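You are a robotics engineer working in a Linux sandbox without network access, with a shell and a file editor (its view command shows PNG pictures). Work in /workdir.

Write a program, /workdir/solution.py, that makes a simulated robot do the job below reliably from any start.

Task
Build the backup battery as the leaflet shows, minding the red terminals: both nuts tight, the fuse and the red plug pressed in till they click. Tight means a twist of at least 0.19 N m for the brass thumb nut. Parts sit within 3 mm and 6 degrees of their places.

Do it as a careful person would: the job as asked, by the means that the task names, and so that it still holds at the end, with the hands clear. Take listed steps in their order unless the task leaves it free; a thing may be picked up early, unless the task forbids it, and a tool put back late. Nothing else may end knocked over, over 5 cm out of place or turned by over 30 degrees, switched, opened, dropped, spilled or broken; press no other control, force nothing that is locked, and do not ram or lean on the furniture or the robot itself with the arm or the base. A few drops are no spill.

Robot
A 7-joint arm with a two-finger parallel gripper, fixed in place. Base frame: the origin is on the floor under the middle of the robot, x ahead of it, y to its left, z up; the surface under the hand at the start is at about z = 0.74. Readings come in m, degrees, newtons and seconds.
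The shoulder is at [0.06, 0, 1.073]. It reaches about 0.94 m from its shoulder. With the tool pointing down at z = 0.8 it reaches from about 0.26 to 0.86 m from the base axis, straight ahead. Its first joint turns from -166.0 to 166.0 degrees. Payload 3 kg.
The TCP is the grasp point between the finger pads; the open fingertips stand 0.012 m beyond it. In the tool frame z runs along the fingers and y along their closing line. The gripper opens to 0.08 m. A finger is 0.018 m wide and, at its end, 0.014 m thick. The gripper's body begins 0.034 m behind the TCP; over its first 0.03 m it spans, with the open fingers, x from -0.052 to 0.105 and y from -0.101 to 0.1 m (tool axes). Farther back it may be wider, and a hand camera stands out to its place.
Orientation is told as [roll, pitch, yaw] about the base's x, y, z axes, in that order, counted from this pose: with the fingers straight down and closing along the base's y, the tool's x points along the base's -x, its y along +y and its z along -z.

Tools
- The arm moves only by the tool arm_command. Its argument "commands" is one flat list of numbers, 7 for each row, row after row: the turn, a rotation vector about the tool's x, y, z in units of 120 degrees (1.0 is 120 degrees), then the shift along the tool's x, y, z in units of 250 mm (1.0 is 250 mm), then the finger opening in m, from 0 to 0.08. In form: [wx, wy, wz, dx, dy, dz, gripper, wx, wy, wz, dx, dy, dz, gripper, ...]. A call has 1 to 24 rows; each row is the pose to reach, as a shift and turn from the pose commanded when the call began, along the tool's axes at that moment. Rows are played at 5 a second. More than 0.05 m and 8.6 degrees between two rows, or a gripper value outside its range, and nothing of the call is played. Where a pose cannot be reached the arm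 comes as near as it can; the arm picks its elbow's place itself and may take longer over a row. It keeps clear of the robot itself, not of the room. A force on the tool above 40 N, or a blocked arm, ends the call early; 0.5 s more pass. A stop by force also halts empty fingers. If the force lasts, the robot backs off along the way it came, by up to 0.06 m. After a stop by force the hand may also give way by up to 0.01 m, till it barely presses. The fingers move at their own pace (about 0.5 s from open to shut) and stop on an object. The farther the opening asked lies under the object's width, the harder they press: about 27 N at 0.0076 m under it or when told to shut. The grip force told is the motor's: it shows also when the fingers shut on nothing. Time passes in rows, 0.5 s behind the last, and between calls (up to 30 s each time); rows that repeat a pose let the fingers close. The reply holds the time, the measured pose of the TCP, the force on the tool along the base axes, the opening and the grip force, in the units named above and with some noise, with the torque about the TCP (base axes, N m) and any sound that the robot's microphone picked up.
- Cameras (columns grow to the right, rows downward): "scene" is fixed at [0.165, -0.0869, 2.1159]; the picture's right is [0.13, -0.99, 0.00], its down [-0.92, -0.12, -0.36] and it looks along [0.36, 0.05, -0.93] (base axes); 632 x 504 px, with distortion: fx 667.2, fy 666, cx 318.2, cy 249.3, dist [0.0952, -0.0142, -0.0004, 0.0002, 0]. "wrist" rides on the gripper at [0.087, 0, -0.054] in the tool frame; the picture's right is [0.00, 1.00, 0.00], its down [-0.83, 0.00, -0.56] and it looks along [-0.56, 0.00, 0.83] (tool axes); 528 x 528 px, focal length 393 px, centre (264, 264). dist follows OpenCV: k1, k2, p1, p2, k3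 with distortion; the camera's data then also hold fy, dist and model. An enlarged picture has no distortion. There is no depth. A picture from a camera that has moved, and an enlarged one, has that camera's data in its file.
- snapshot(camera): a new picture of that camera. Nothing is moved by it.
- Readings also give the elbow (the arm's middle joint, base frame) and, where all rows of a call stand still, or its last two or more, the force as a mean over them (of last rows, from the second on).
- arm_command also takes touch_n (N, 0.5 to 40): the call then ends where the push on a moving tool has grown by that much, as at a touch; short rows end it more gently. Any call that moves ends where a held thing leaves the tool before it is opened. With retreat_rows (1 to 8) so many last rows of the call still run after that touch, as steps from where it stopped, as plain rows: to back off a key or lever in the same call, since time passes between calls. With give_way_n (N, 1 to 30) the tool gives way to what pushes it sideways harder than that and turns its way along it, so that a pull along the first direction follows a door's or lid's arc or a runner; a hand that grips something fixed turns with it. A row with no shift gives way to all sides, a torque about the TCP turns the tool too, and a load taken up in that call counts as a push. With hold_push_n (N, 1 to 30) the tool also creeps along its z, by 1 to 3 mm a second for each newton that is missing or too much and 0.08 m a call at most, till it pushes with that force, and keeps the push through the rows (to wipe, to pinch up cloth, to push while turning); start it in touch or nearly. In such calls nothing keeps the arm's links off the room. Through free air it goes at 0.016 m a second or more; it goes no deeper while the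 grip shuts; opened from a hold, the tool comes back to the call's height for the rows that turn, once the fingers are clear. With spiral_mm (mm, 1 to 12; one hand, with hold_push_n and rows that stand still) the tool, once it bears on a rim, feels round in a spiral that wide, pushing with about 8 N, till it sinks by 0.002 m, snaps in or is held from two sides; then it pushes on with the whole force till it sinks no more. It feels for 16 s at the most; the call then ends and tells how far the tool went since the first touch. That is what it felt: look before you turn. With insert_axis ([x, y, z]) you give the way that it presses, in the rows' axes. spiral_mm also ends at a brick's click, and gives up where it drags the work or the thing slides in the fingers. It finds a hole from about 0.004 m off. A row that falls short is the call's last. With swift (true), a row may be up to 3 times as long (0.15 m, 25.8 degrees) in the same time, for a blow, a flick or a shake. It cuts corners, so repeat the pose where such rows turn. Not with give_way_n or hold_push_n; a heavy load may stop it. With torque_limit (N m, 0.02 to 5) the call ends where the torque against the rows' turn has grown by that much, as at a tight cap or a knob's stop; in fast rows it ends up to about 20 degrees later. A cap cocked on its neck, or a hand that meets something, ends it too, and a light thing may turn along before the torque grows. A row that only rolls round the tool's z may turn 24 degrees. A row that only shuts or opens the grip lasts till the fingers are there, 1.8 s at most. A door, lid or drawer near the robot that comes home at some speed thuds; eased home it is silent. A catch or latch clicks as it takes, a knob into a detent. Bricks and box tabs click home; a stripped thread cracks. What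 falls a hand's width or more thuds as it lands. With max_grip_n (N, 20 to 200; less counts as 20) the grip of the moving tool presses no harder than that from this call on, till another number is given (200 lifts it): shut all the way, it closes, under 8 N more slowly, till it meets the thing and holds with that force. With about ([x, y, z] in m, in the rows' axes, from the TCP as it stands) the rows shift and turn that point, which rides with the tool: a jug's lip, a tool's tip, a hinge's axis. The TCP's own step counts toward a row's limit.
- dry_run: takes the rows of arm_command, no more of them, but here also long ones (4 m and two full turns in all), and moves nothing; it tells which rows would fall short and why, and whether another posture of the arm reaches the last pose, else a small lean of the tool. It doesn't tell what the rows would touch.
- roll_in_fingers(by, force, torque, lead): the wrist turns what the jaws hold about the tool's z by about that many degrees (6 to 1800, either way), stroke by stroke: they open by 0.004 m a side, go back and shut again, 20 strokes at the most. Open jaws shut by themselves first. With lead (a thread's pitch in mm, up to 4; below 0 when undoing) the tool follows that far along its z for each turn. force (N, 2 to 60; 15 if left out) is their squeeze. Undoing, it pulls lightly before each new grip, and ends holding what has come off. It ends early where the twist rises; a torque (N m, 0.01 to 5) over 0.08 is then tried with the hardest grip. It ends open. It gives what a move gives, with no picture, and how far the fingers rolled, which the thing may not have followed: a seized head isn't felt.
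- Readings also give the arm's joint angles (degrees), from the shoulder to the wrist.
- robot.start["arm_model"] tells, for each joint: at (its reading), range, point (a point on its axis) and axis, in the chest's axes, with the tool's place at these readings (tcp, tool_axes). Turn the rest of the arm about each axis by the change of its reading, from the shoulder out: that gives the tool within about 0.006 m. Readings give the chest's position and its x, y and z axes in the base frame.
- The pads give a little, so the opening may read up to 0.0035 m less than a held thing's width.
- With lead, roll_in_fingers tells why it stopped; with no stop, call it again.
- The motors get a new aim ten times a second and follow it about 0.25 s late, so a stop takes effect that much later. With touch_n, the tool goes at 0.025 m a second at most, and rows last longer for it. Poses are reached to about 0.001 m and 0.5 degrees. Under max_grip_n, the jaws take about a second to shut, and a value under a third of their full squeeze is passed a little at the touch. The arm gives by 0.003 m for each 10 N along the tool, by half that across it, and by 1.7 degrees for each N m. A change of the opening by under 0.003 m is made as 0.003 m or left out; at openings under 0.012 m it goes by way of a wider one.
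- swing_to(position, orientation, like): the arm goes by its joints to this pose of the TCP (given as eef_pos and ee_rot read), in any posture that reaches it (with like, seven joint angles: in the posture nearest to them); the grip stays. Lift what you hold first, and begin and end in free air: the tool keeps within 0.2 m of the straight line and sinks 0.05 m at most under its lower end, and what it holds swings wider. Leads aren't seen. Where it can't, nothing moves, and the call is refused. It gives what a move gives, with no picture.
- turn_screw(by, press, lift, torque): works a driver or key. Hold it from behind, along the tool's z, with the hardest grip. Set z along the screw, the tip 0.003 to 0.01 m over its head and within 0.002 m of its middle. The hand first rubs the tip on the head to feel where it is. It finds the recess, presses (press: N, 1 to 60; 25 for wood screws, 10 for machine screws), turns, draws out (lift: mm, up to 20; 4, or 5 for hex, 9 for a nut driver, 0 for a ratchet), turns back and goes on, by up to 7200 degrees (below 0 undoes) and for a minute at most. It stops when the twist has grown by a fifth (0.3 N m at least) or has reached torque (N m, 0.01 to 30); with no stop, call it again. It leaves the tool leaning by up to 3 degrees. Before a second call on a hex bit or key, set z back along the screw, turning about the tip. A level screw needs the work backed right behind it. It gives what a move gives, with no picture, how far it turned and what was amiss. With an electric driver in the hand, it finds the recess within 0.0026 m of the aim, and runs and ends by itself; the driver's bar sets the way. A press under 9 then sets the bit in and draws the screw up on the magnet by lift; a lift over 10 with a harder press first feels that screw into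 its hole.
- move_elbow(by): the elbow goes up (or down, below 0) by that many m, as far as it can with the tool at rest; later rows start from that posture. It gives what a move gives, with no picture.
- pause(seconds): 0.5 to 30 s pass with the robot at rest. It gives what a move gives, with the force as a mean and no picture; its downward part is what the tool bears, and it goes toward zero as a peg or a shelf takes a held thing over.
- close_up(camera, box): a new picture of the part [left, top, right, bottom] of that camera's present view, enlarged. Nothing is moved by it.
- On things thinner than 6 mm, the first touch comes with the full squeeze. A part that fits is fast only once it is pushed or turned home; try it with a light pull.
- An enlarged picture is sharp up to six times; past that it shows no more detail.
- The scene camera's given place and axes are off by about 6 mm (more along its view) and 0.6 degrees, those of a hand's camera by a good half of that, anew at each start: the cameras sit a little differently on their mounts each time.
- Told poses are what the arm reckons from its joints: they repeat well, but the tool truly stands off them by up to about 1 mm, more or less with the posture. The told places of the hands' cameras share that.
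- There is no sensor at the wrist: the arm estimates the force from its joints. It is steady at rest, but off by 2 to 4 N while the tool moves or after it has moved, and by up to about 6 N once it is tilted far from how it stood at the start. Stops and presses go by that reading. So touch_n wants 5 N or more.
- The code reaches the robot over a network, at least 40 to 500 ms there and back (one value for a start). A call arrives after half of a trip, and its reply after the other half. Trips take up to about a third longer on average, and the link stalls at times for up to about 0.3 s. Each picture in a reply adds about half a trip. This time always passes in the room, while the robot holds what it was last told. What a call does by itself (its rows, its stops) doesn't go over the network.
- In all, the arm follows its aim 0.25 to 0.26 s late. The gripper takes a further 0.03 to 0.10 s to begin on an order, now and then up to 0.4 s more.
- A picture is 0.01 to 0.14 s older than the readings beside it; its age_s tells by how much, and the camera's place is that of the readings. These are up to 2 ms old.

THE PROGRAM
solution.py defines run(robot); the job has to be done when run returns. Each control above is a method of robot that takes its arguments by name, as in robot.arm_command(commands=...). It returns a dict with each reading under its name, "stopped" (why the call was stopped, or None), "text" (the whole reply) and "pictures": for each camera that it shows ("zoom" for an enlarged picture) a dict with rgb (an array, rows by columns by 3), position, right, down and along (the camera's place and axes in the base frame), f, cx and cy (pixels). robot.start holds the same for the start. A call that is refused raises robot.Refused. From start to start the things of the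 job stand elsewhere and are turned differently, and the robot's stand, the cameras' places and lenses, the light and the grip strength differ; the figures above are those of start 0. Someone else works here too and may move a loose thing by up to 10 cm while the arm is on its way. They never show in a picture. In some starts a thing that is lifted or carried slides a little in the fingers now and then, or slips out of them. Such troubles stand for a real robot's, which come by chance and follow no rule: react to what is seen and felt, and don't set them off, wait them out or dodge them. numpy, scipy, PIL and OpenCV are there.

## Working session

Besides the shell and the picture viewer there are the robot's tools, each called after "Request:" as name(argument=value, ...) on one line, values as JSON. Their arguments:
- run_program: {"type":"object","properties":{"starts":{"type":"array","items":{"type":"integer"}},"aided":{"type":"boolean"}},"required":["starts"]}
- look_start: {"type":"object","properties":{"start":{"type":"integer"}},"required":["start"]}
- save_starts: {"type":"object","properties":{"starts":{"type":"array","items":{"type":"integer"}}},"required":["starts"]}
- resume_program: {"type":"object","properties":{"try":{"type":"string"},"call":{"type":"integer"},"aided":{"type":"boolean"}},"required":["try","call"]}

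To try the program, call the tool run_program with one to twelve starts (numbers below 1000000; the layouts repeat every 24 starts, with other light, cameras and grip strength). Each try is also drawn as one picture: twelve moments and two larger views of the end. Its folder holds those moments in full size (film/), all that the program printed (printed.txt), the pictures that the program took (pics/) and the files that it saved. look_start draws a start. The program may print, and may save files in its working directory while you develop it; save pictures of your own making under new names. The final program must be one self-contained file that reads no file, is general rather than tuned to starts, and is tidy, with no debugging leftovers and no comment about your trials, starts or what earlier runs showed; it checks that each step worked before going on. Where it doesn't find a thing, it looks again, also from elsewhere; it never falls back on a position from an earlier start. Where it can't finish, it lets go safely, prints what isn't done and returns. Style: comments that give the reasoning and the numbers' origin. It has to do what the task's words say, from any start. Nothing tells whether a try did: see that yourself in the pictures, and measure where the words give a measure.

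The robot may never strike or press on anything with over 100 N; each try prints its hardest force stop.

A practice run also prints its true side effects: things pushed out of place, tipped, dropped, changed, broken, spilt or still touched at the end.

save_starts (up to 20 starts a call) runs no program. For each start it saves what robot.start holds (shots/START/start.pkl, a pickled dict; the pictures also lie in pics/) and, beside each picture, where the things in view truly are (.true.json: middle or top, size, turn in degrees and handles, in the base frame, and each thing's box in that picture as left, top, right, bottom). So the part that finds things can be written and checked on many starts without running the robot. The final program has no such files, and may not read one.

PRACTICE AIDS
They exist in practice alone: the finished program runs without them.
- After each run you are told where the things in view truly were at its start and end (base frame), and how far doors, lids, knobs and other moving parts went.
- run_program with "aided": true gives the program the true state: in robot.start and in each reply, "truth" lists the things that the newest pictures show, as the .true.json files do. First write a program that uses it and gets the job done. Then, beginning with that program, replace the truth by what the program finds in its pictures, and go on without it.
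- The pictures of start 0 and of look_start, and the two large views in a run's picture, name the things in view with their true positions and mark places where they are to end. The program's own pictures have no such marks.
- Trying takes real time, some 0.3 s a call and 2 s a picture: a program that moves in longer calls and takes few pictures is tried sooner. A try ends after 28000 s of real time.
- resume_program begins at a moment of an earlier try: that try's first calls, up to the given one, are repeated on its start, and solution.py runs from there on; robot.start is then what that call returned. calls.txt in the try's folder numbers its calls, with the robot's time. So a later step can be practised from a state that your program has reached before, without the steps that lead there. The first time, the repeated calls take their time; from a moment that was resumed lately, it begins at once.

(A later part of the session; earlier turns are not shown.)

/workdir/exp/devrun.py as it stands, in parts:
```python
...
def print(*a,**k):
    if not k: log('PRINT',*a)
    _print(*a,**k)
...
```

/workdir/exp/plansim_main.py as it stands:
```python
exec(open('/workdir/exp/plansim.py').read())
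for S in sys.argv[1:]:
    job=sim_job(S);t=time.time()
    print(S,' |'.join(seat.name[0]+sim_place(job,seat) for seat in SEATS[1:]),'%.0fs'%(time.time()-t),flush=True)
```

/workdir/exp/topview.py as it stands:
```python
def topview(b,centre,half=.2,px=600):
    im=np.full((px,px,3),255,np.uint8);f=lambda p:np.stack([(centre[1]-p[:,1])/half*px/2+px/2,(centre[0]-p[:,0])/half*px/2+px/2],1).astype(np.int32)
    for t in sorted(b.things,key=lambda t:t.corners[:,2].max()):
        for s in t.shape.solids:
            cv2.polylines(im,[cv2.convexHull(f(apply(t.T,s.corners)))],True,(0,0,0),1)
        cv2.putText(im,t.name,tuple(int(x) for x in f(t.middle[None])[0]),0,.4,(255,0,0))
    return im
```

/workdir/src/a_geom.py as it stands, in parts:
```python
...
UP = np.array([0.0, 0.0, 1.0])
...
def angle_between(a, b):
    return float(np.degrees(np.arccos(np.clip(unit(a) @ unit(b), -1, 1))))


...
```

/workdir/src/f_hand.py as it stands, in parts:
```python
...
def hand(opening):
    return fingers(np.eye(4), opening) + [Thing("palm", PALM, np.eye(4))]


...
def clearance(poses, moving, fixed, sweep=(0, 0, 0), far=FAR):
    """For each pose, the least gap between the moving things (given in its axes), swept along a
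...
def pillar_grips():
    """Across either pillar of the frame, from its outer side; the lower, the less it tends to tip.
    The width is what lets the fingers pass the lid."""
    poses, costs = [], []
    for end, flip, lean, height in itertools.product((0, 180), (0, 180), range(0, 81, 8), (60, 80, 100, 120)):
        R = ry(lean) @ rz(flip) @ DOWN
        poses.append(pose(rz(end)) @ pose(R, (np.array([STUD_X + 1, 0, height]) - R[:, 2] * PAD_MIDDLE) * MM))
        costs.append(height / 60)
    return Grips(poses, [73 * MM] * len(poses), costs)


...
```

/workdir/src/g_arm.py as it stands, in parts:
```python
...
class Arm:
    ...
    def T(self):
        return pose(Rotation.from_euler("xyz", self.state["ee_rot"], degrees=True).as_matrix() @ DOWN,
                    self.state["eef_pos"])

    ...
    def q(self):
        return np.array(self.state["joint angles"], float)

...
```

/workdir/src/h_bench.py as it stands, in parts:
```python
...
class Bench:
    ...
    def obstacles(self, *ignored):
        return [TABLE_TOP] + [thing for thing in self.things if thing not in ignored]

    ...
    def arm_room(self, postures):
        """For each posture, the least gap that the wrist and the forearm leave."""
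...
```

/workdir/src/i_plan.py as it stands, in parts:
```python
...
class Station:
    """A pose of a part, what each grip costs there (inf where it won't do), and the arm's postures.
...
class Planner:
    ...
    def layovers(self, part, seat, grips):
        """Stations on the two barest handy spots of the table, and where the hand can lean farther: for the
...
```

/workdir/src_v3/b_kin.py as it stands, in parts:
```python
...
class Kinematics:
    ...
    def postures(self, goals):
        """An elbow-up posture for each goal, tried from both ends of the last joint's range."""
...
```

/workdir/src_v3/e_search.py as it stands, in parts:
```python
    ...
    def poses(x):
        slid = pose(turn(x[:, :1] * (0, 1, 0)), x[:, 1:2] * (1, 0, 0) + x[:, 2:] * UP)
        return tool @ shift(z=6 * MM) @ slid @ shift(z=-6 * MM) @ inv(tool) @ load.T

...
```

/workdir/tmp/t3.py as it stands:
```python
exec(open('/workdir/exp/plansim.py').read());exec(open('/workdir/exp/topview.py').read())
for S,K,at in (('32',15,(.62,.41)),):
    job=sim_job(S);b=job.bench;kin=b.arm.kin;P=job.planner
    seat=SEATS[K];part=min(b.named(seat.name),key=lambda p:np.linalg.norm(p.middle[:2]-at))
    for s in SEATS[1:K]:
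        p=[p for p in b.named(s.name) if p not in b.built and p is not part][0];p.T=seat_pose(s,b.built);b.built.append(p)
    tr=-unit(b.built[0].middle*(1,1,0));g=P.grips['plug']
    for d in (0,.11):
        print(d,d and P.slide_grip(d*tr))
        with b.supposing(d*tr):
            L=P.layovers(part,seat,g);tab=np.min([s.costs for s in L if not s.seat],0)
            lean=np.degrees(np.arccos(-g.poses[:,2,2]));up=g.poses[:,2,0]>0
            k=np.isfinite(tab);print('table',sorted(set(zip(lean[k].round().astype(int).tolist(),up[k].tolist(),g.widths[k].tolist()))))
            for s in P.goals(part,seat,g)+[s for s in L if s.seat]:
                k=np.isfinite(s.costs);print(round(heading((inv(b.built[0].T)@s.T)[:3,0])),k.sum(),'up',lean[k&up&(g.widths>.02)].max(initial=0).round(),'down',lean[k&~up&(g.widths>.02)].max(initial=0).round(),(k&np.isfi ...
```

```bash
cd /workdir && cat >> tmp/t3.py <<'E'
    L=P.layovers(part,seat,g);tab=np.min([s.costs for s in L if not s.seat],0);soc=np.min([s.costs for s in L if s.seat],0)
    for k in np.nonzero((lean>50)&(lean<70)&~up&(g.widths>.02)&(g.poses[:,0,2]<0))[0]:
        print(round(lean[k]),(g.poses[k][:3,3]*1e3).round(1),g.costs[k].round(1),tab[k].round(1),soc[k].round(1))
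    pg=pillar_grips();fr=b.built[0];c=Station(b,fr,fr.T,pg).costs
    tools=fr.T@pg.poses;cl=clearance(tools,hand(.078),b.things,UP*.09);q,ok=kin.postures(tools)
    for k in np.nonzero((cl>.001)&ok)[0]: print('   ',(pg.poses[k][:3,3]*1e3).round(),round(angle_between(tools[k,:3,2],-UP)),tools[k,2,0]>0,ok[k],round(cl[k]*1e3),round(b.arm_room(q[k])[0]*1e3),c[k].round(1),clearance(tools[k], hand(0.067), b.built)*1e3,clearance(tools[k], hand(0.08), b.obstacles(*b.built)[1:],tr*.11)*1e3)
    for d in (.035,.07,.11): print(b.margin.flat[np.linalg.norm(b.places - fr.T[:3, 3] - tr*d, axis=2).argmin()])
E
sed -i 's/for d in (0,.11):/for d in (0,):/; s/^\( *\)k=np.isfinite(s.costs);print.*/\1pass/; s/;print(.table.*//' tmp/t3.py; python3 tmp/t3.py
```

```text
0 0
54 [ 2.3  0.  28.6] 0.0 inf 4.4
54 [ 4.7  0.  30.4] 0.2 inf 4.1
54 [ 7.1  0.  32.2] 0.6 inf 3.8
54 [ 6.3  0.  28.6] 0.3 inf 4.2
54 [ 9.3  0.  28.6] 0.9 inf 4.8
54 [11.8  0.  28.6] 1.4 2.5 inf
60 [ 2.4  0.  28.4] 0.0 inf inf
60 [ 5.   0.  29.9] 0.2 inf 5.8
60 [ 7.6  0.  31.4] 0.6 inf 5.4
60 [ 6.4  0.  28.4] 0.3 inf 5.6
60 [ 9.4  0.  28.4] 0.8 inf inf
60 [11.9  0.  28.4] 1.4 2.0 inf
66 [ 2.6  0.  28.1] 0.0 inf inf
66 [ 5.3  0.  29.4] 0.2 inf inf
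66 [ 8.   0.  30.6] 0.5 inf inf
66 [ 6.6  0.  28.1] 0.3 inf inf
66 [ 9.6  0.  28.1] 0.8 inf inf
66 [12.1  0.  28.1] 1.4 1.8 inf
    [-72.   0. 122.] 48 True True 2 30 3.9 [-1.45] [30.]
    [-72.   0. 122.] 48 False True 2 30 3.9 [-1.45] [30.]
0.3570000000000002
0.39200000000000024
0.39392495622079593
```

```bash
cd /workdir
sed -i 's/range(0, 81, 8), (60, 80, 100, 120))/range(0, 81, 5), (60, 85, 105, 115))/' src/f_hand.py; (OMP_NUM_THREADS=1 python3 exp/plansim_main.py 27 34 > tmp/a.txt &  OMP_NUM_THREADS=1 python3 exp/plansim_main.py 32 > tmp/b.txt; wait); cat tmp/a.txt tmp/b.txt | sed 's/.*|l.*|l\(.*|l\)/\1/'; python3 build.py exp/devrun.py exp/hooks.py exp/full.py
```

```text
 12>12 12>12 |l 2>0 |n 0>0 |n SLIDE [-14. -32.   0.] z117 lean35 11s 24>24 |f 6>6 24>66 |p 30>78 39s
 SLIDE [-11. -33.   0.] z107 lean35 5s 24>24 |l 20>30 |n 0>0 |n 0>0 |f 24>66 |p 30>78 37s
 6>6 |l 32>36 16>12 |n 4>0 |n 23>30 |f 15>15H 42>48 |p !!no grip on a plug will do [array([0.62, 0.41, 0.75])] 42s
2266 lines
```

Request:
run_program(starts=[24,25,26,27])

```text
start 24: the program ran to its end; ended at 1486 s after 1014 calls; force stops 0; side effects: none; picture: runs/030_start24/film.png
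truly, at the start (base frame, m): battery frame middle [0.643, -0.114, 0.821], turned -88.0 degrees; blue battery cell middle [0.622, 0.325, 0.79], turned -75.0 degrees; blue battery cell middle [0.581, 0.107, 0.79], turned 83.0 degrees; blue battery cell middle [0.762, 0.168, 0.79], turned -168.0 degrees; blue battery cell middle [0.578, 0.268, 0.79], turned 90.0 degrees; green cell divider middle [0.669, 0.163, 0.796], turned -85.0 degrees; orange cell link middle [0.48, -0.413, 0.753], turned -171.0 degrees; green cell divider middle [0.673, 0.121, 0.796], turned -85.0 degrees; orange cell link middle [0.74, -0.192, 0.753], turned -6.0 degrees; green cell divider middle [0.676, 0.084, 0.796], turned -85.0 degrees; orange cell link middle [0.756, -0.143, 0.753], turned -152.0 degrees; black battery lid middle [0.877, -0.243, 0.764], turned -4.0 degrees; brass thumb nut middle [0.59, 0.016, 0.748], turned -86.0 degrees; brass thumb nut middle [0.556, -0.122, 0.748], turned -64.0 degrees; yellow fuse middle [0.641, 0.019, 0.744], turned -65.0 degrees; red isolator plug middle [0.461, -0.355, 0.749], turned 105.0 degrees
truly, at the end (base frame, m): battery frame middle [0.643, -0.11, 0.821], turned -91.0 degrees; blue battery cell middle [0.642, -0.156, 0.799], turned 88.0 degrees; blue battery cell middle [0.643, -0.095, 0.799], turned 89.0 degrees; blue battery cell middle [0.643, -0.126, 0.799], turned -91.0 degrees; black battery lid middle [0.644, -0.11, 0.878], turned -91.0 degrees; brass thumb nut middle [0.645, -0.041, 0.893], turned 173.0 degrees; brass thumb nut middle [0.556, -0.122, 0.748], turned -64.0 degrees; yellow fuse middle [0.641, 0.019, 0.744], turned -65.0 degrees; red isolator plug middle [0.461, -0.355, 0.749], turned 105.0 degrees; divider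 rack middle [0.673, 0.121, 0.755], turned -85.0 degrees; link board middle [0.58, -0.26, 0.747], turned -90.0 degrees; lid rest middle [0.715, -0.325, 0.756], turned -90.0 degrees; backup battery leaflet middle [0.928, 0.219, 0.873], turned -97.0 degrees; fuse block middle [0.615, -0.37, 0.748], turned -90.0 degrees
cell 2: the cell slipped out of the fingers
the left front link: the link slipped out of the fingers
the left front link: the link slipped out of the fingers
the right front link: the link seems to have been moved
the right front link: the link isn't where it was
the left nut: the nut doesn't run down
the left nut: the nut doesn't run down
the left nut: the nut doesn't run down
Given up: the left nut isn't fast.
Not done: the left nut, the right nut, the fuse, the plug.

start 25: the program ran to its end; ended at 1485 s after 997 calls; force stops 0; side effects: none; picture: runs/030_start25/film.png
truly, at the start (base frame, m): battery frame middle [0.543, 0.305, 0.821], turned 49.0 degrees; blue battery cell middle [0.392, 0.396, 0.79], turned 62.0 degrees; blue battery cell middle [0.572, 0.547, 0.79], turned -58.0 degrees; blue battery cell middle [0.719, 0.402, 0.79], turned -12.0 degrees; blue battery cell middle [0.551, 0.68, 0.79], turned 51.0 degrees; green cell divider middle [0.701, 0.562, 0.796], turned -93.0 degrees; orange cell link middle [0.585, -0.095, 0.753], turned 99.0 degrees; green cell divider middle [0.699, 0.519, 0.796], turned -93.0 degrees; orange cell link middle [0.603, 0.133, 0.767], turned 87.0 degrees; green cell divider middle [0.697, 0.482, 0.796], turned -93.0 degrees; orange cell link middle [0.792, 0.124, 0.753], turned -2.0 degrees; black battery lid middle [0.701, 0.212, 0.777], turned -91.0 degrees; brass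 thumb nut middle [0.785, 0.228, 0.748], turned 16.0 degrees; brass thumb nut middle [0.604, -0.072, 0.748], turned 120.0 degrees; yellow fuse middle [0.695, -0.109, 0.744], turned 157.0 degrees; red isolator plug middle [0.845, 0.106, 0.749], turned -178.0 degrees
truly, at the end (base frame, m): battery frame middle [0.542, 0.306, 0.821], turned 49.0 degrees; black battery lid middle [0.543, 0.306, 0.878], turned 48.0 degrees; brass thumb nut middle [0.496, 0.254, 0.893], turned -165.0 degrees; brass thumb nut middle [0.587, 0.357, 0.893], turned 131.0 degrees; yellow fuse middle [0.519, 0.279, 0.903], turned 48.0 degrees; red isolator plug middle [0.567, 0.333, 0.906], turned 48.0 degrees; link board middle [0.569, 0.137, 0.747], turned -93.0 degrees; divider rack middle [0.699, 0.521, 0.755], turned -93.0 degrees; lid rest middle [0.715, 0.073, 0.756], turned -90.0 degrees; fuse block middle [0.615, 0.03, 0.748], turned -90.0 degrees
the plug: the arm fell short
The battery is built.

start 26: the program ran to its end; ended at 1347 s after 887 calls; force stops 0; side effects: none; picture: runs/030_start26/film.png
truly, at the start (base frame, m): battery frame middle [0.645, -0.022, 0.821], turned -77.0 degrees; blue battery cell middle [0.42, 0.315, 0.79], turned 7.0 degrees; blue battery cell middle [0.571, 0.252, 0.79], turned 2.0 degrees; blue battery cell middle [0.76, 0.183, 0.79], turned -144.0 degrees; blue battery cell middle [0.758, 0.028, 0.79], turned -159.0 degrees; green cell divider middle [0.641, 0.229, 0.796], turned -80.0 degrees; orange cell link middle [0.512, 0.078, 0.753], turned -39.0 degrees; green cell divider middle [0.648, 0.187, 0.796], turned -80.0 degrees; orange cell link middle [0.438, -0.056, 0.753], turned -98.0 degrees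; green cell divider middle [0.655, 0.15, 0.796], turned -80.0 degrees; orange cell link middle [0.458, -0.374, 0.753], turned -161.0 degrees; black battery lid middle [0.799, -0.205, 0.764], turned -96.0 degrees; brass thumb nut middle [0.473, -0.283, 0.748], turned -80.0 degrees; brass thumb nut middle [0.526, -0.024, 0.748], turned -142.0 degrees; yellow fuse middle [0.496, -0.414, 0.744], turned 173.0 degrees; red isolator plug middle [0.614, -0.425, 0.749], turned 93.0 degrees
truly, at the end (base frame, m): battery frame middle [0.641, -0.023, 0.821], turned -78.0 degrees; blue battery cell middle [0.65, -0.068, 0.799], turned 101.0 degrees; blue battery cell middle [0.632, 0.022, 0.799], turned -78.0 degrees; blue battery cell middle [0.644, -0.038, 0.799], turned -79.0 degrees; blue battery cell middle [0.638, -0.008, 0.799], turned 101.0 degrees; black battery lid middle [0.642, -0.024, 0.878], turned -79.0 degrees; brass thumb nut middle [0.655, -0.09, 0.893], turned -152.0 degrees; brass thumb nut middle [0.627, 0.045, 0.893], turned -67.0 degrees; yellow fuse middle [0.635, 0.012, 0.903], turned 101.0 degrees; red isolator plug middle [0.649, -0.059, 0.907], turned -73.0 degrees; link board middle [0.58, -0.21, 0.747], turned -90.0 degrees; lid rest middle [0.715, -0.275, 0.756], turned -90.0 degrees; divider rack middle [0.648, 0.188, 0.755], turned -80.0 degrees; fuse block middle [0.615, -0.32, 0.748], turned -90.0 degrees
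the plug: it won't go in
the plug: there is no place for the plug as it is held
the plug: there is no place for the plug as it is held
the plug: there is no place for the plug as it is held
the plug: there is no place for the plug as it is held
the plug: there is no place for the plug as it is held
the plug: there is no place for the plug as it is held
the plug: there is no place for the plug as it is held
the plug: there is no place for the plug as it is held
the plug: there is no place for the plug as it is held
the plug: there is no place for the plug as it is held
the plug: there is no place for the plug as it is held
the plug: there is no place for the plug as it is held
the plug: there is no place for the plug as it is held
Given up: the plug isn't in its place.
Not done: the plug.

start 27: the program ran to its end; ended at 1182 s after 823 calls; force stops 0; side effects: none; picture: runs/030_start27/film.png
truly, at the start (base frame, m): battery frame middle [0.548, 0.4, 0.821], turned -40.0 degrees; blue battery cell middle [0.689, 0.493, 0.79], turned -111.0 degrees; blue battery cell middle [0.266, 0.459, 0.79], turned 124.0 degrees; blue battery cell middle [0.409, 0.352, 0.79], turned 14.0 degrees; blue battery cell middle [0.359, 0.431, 0.79], turned 44.0 degrees; green cell divider middle [0.381, 0.598, 0.796], turned -40.0 degrees; orange cell link middle [0.485, 0.321, 0.753], turned 22.0 degrees; green cell divider middle [0.414, 0.571, 0.796], turned -40.0 degrees; orange cell link middle [0.614, 0.564, 0.753], turned -25.0 degrees; green cell divider middle [0.443, 0.547, 0.796], turned -40.0 degrees; orange cell link middle [0.513, 0.176, 0.753], turned 110.0 degrees; black battery lid middle [0.807, 0.28, 0.78], turned 125.0 degrees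; brass thumb nut middle [0.703, 0.131, 0.748], turned 165.0 degrees; brass thumb nut middle [0.736, 0.543, 0.748], turned 146.0 degrees; yellow fuse middle [0.632, 0.448, 0.744], turned 63.0 degrees; red isolator plug middle [0.441, 0.181, 0.749], turned 129.0 degrees
truly, at the end (base frame, m): battery frame middle [0.545, 0.404, 0.821], turned -45.0 degrees; blue battery cell middle [0.577, 0.372, 0.799], turned 135.0 degrees; blue battery cell middle [0.534, 0.414, 0.799], turned 135.0 degrees; blue battery cell middle [0.556, 0.393, 0.799], turned -45.0 degrees; blue battery cell middle [0.513, 0.437, 0.799], turned -45.0 degrees; black battery lid middle [0.546, 0.404, 0.878], turned -45.0 degrees; brass thumb nut middle [0.496, 0.452, 0.893], turned 70.0 degrees; brass thumb nut middle [0.736, 0.543, 0.748], turned 146.0 degrees; yellow fuse middle [0.632, 0.448, 0.744], turned 63.0 degrees; red isolator plug middle [0.441, 0.181, 0.749], turned 129.0 degrees; divider rack middle [0.413, 0.572, 0.755], turned -39.0 degrees; link board middle [0.629, 0.262, 0.747], turned -45.0 degrees; backup battery leaflet middle [0.485, 0.803, 0.873], turned -40.0 degrees; lid rest middle [0.77, 0.312, 0.756], turned -45.0 degrees; fuse block middle [0.732, 0.209, 0.748], turned -45.0 degrees
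the left nut: the nut doesn't run down
the left nut: the nut doesn't run down
the left nut: the nut doesn't run down
Given up: the left nut isn't fast.
Not done: the left nut, the right nut, the fuse, the plug.
```

```bash
cd /workdir; sed -n '/VERIFY the left nut/,$p' runs/030_start24/log.txt | cut -c1-170 | head -70
```

```text
[ 729 1035.3] VERIFY the left nut True 0.79 0.96
[ 734 1044.7]   battery 0.62 [-0.18  0.31 -1.04]mm [0.12 0.07 0.3 ]deg
[ 865 1268.9] PRINT the left nut: the nut doesn't run down
[ 871 1273.6]   battery 0.55 [-0.52 -2.21 -0.35]mm [-0.23 -0.02 -1.03]deg
[ 937 1375.3] PRINT the left nut: the nut doesn't run down
[ 943 1380.0]   battery 0.51 [-0.36 -1.73 -0.21]mm [-0.06 -0.02 -0.8 ]deg
[1009 1481.5] PRINT the left nut: the nut doesn't run down
[1011 1484.0] PRINT Given up: the left nut isn't fast.
[1012 1485.5] PRINT Not done: the left nut, the right nut, the fuse, the plug.
[1012 1485.5] END real 1842
```

```bash
cd /workdir && sed -n '/checkpoint 11/,$p' runs/030_start25/log.txt | cut -c1-200 | grep -v "battery\|  load" | head -90
```

```text
[ 472  702.1] checkpoint 11 real 634
[ 472  702.1] plan the left nut at [0.79 0.23 0.75] w 25.0 tcp [ 0.   0.  18.8] lean 0>0 seat 2.6s
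[ 477  711.3]   inspect [0.83 0.78] [-0.08 -0.33  0.  ]mm [ 0.   -0.   13.16]deg lift 0.0 tilt 0
[ 502  744.0]    ! arm_command stopped in row 1: the force on the tool changed by as much as was asked; the commanded pose now lies on the ro F [-0.7, -0.9, 0.0] g 0.0235 None []
[ 508  749.5]    ! arm_command stopped in row 1: the force on the tool changed by as much as was asked; the commanded pose now lies on the ro F [-1.2, -2.4, 1.2] g 0.0235 None []
[ 520  760.8]    ! arm_command stopped in row 1: the force on the tool changed by as much as was asked; the commanded pose now lies on the ro F [-1.0, -1.6, -0.6] g 0.0235 None []
[ 537  779.3]   sits [-1.34  0.82  7.29]mm [0.26 0.34 0.08]deg
[ 537  779.3] VERIFY the left nut True 0.79 0.92
[ 626  947.0]    ! arm_command stopped in row 6: the torque grew by the amount asked; the commanded pose is now the measured one F [-0.5, -0.9, -0.1] g 0.0238 None []
[ 626  949.2]    tight? True -0.04 [-0.5, -0.9, -0.1]
[ 632  956.7]    ! arm_command stopped in row 2: the torque grew by the amount asked; the commanded pose is now the measured one F [-0.4, -1.3, 1.1] g 0.0242 None []
[ 632  957.8]    tight? True -0.29 [-0.4, -1.3, 1.1]
[ 638  965.0]    ! arm_command stopped in row 2: the torque grew by the amount asked; the commanded pose is now the measured one F [-2.3, -2.0, 1.5] g 0.0242 None []
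[ 638  966.0]    tight? True 0.0 [-2.3, -2.0, 1.5]
[ 644  973.5]    ! arm_command stopped in row 2: the torque grew by the amount asked; the commanded pose is now the measured one F [-1.6, -0.1, -0.6] g 0.0242 None []
[ 644  974.5]    tight? True -0.19 [-1.6, -0.1, -0.6]
[ 649  979.4]   sits [-1.34  0.8   0.69]mm [0.2  0.23 0.5 ]deg
[ 649  979.4] VERIFY the left nut True 0.81 0.92
[ 649  979.4] checkpoint 12 real 1054
[ 649  979.4] plan the right nut at [ 0.6  -0.07  0.75] w 25.0 tcp [ 0.   0.  18.8] lean 0>0 seat 3.3s
[ 655  992.3]   inspect [0.74 0.75] [ 0.24 -0.02  0.  ]mm [-0.    0.   -3.19]deg lift 0.0 tilt 0
[ 704 1043.6]    ! arm_command stopped in row 1: the force on the tool changed by as much as was asked; the commanded pose now lies on the ro F [-0.8, -2.0, 0.2] g 0.0235 None []
[ 711 1049.9]    ! arm_command stopped in row 1: the force on the tool changed by as much as was asked; the commanded pose now lies on the ro F [-2.7, 0.2, 0.2] g 0.0235 None []
[ 717 1056.6]   sits [-0.78  1.56  6.94]mm [ 0.07 -0.03 -1.24]deg
[ 717 1056.6] VERIFY the right nut True 0.78 0.77
[ 808 1230.3]    ! arm_command stopped in row 2: the torque grew by the amount asked; the commanded pose is now the measured one F [0.0, -1.8, 1.8] g 0.0242 None []
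[ 808 1231.3]    tight? True -0.17 [0.0, -1.8, 1.8]
[ 814 1238.7]    ! arm_command stopped in row 2: the torque grew by the amount asked; the commanded pose is now the measured one F [-0.4, -0.9, -0.2] g 0.0242 None []
[ 814 1239.8]    tight? True -0.08 [-0.4, -0.9, -0.2]
[ 820 1247.2]    ! arm_command stopped in row 2: the torque grew by the amount asked; the commanded pose is now the measured one F [-0.5, -1.5, 0.5] g 0.0242 None []
[ 820 1248.3]    tight? True -0.1 [-0.5, -1.5, 0.5]
[ 826 1255.7]    ! arm_command stopped in row 2: the torque grew by the amount asked; the commanded pose is now the measured one F [0.1, -1.5, 0.2] g 0.0242 None []
[ 826 1256.9]    tight? True 0.17 [0.1, -1.5, 0.2]
[ 831 1261.6]   sits [-0.67  1.29  1.02]mm [-0.15  0.3  -1.09]deg
[ 831 1261.6] VERIFY the right nut True 0.73 0.70
[ 831 1261.6] checkpoint 13 real 1485
[ 831 1261.6] plan the fuse at [ 0.7  -0.11  0.74] w 29.0 tcp [12.3  0.  22. ] lean 0>0 table [0.62 0.05 0.76] 2.8s
[ 837 1275.3]   inspect [0.68 0.6 ] [-0.   -0.04  0.09]mm [ 0.01  0.   -0.  ]deg lift -0.0 tilt 90
[ 858 1304.9] plan the fuse at [0.62 0.03 0.76] w 29.0 tcp [11.58  0.   23.87] lean 42>48 seat 0.6s
[ 864 1311.8]   inspect [0.6  0.73] [ 0.04 -0.29  0.32]mm [-0.13 -0.05 -0.09]deg lift 16.0 tilt 90
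[ 892 1347.6]   sits [0.22 0.32 8.45]mm [0.01 0.56 0.  ]deg
[ 892 1347.6] VERIFY the fuse True 0.52 0.93
[ 903 1362.3]    ! arm_command None F [-1.0, -2.1, 8.7] g 0.0 snap ['heard: snap']
[ 907 1366.2]   sits [-0.53 -0.25  1.58]mm [-0.4   0.1  -0.04]deg
[ 907 1366.2] VERIFY the fuse True 0.75 0.99
[ 907 1366.2] checkpoint 14 real 1607
[ 907 1366.2] plan the plug at [0.85 0.11 0.75] w 30.0 tcp [12.24  0.   27.58] lean 30>78 seat 4.3s
[ 912 1377.0]   inspect [0.91 0.66] [-0.08 -0.66 -0.26]mm [-0.88 -0.    0.28]deg lift 0.0 tilt 108
[ 947 1420.7]   sits [ 0.23 -0.21  2.82]mm [-0.42  0.08  0.  ]deg
[ 947 1420.7] VERIFY the plug True 0.56 0.99
[ 947 1420.7] plan the plug at [0.57 0.33 0.91] w 7.0 tcp [ 0.   0.  30.8] lean 0>0 seat 0.6s
[ 954 1431.5]   inspect [0.98 0.74] [-0.49  0.54 -1.17]mm [0.56 0.02 0.02]deg lift 147.8 tilt 0
[ 981 1464.0]   sits [0.04 0.22 0.85]mm [ 0.13 -0.1  -0.37]deg
[ 981 1464.0] VERIFY the plug True 0.68 0.97
[ 990 1477.1]    ! arm_command None F [-3.8, -1.3, 22.7] g 0.0 snap ['heard: snap']
[ 991 1479.2] PRINT the plug: the arm fell short
[ 995 1482.0]   sits [-0.06 -0.14  0.58]mm [-0.18 -0.44 -0.6 ]deg
[ 995 1482.0] VERIFY the plug True 0.63 1.00
[ 996 1484.6] END real 1725
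```

```bash
cd /workdir; wc -l src/*.py exp/*.py; ls runs | tail -12
```

```text
   101 src/a_geom.py
    77 src/b_kin.py
    29 src/c0_colours.py
   197 src/c1_shape.py
    68 src/c2_parts.py
   229 src/d_view.py
   193 src/e_search.py
   145 src/f_hand.py
    84 src/g_arm.py
   398 src/h_bench.py
   219 src/i_plan.py
   389 src/j_job.py
    39 exp/base0.py
    32 exp/base1.py
    34 exp/colourdata.py
    15 exp/colourdata_main.py
    23 exp/dev.py
    55 exp/devrun.py
    23 exp/dimfit.py
    42 exp/dims.py
     3 exp/ed.py
    22 exp/fitcol.py
    55 exp/fitdims.py
     8 exp/full.py
    68 exp/hooks.py
    25 exp/label.py
     6 exp/load.py
    22 exp/ortho.py
    34 exp/plansim.py
     4 exp/plansim_main.py
    32 exp/replay.py
     5 exp/replay_main.py
     4 exp/resume.py
    29 exp/runpics.py
     7 exp/topview.py
  2716 total
027_start33
027_start34
027_start35
028_start24
028_start25
028_start26
028_start27
029_start0
030_start24
030_start25
030_start26
030_start27
```

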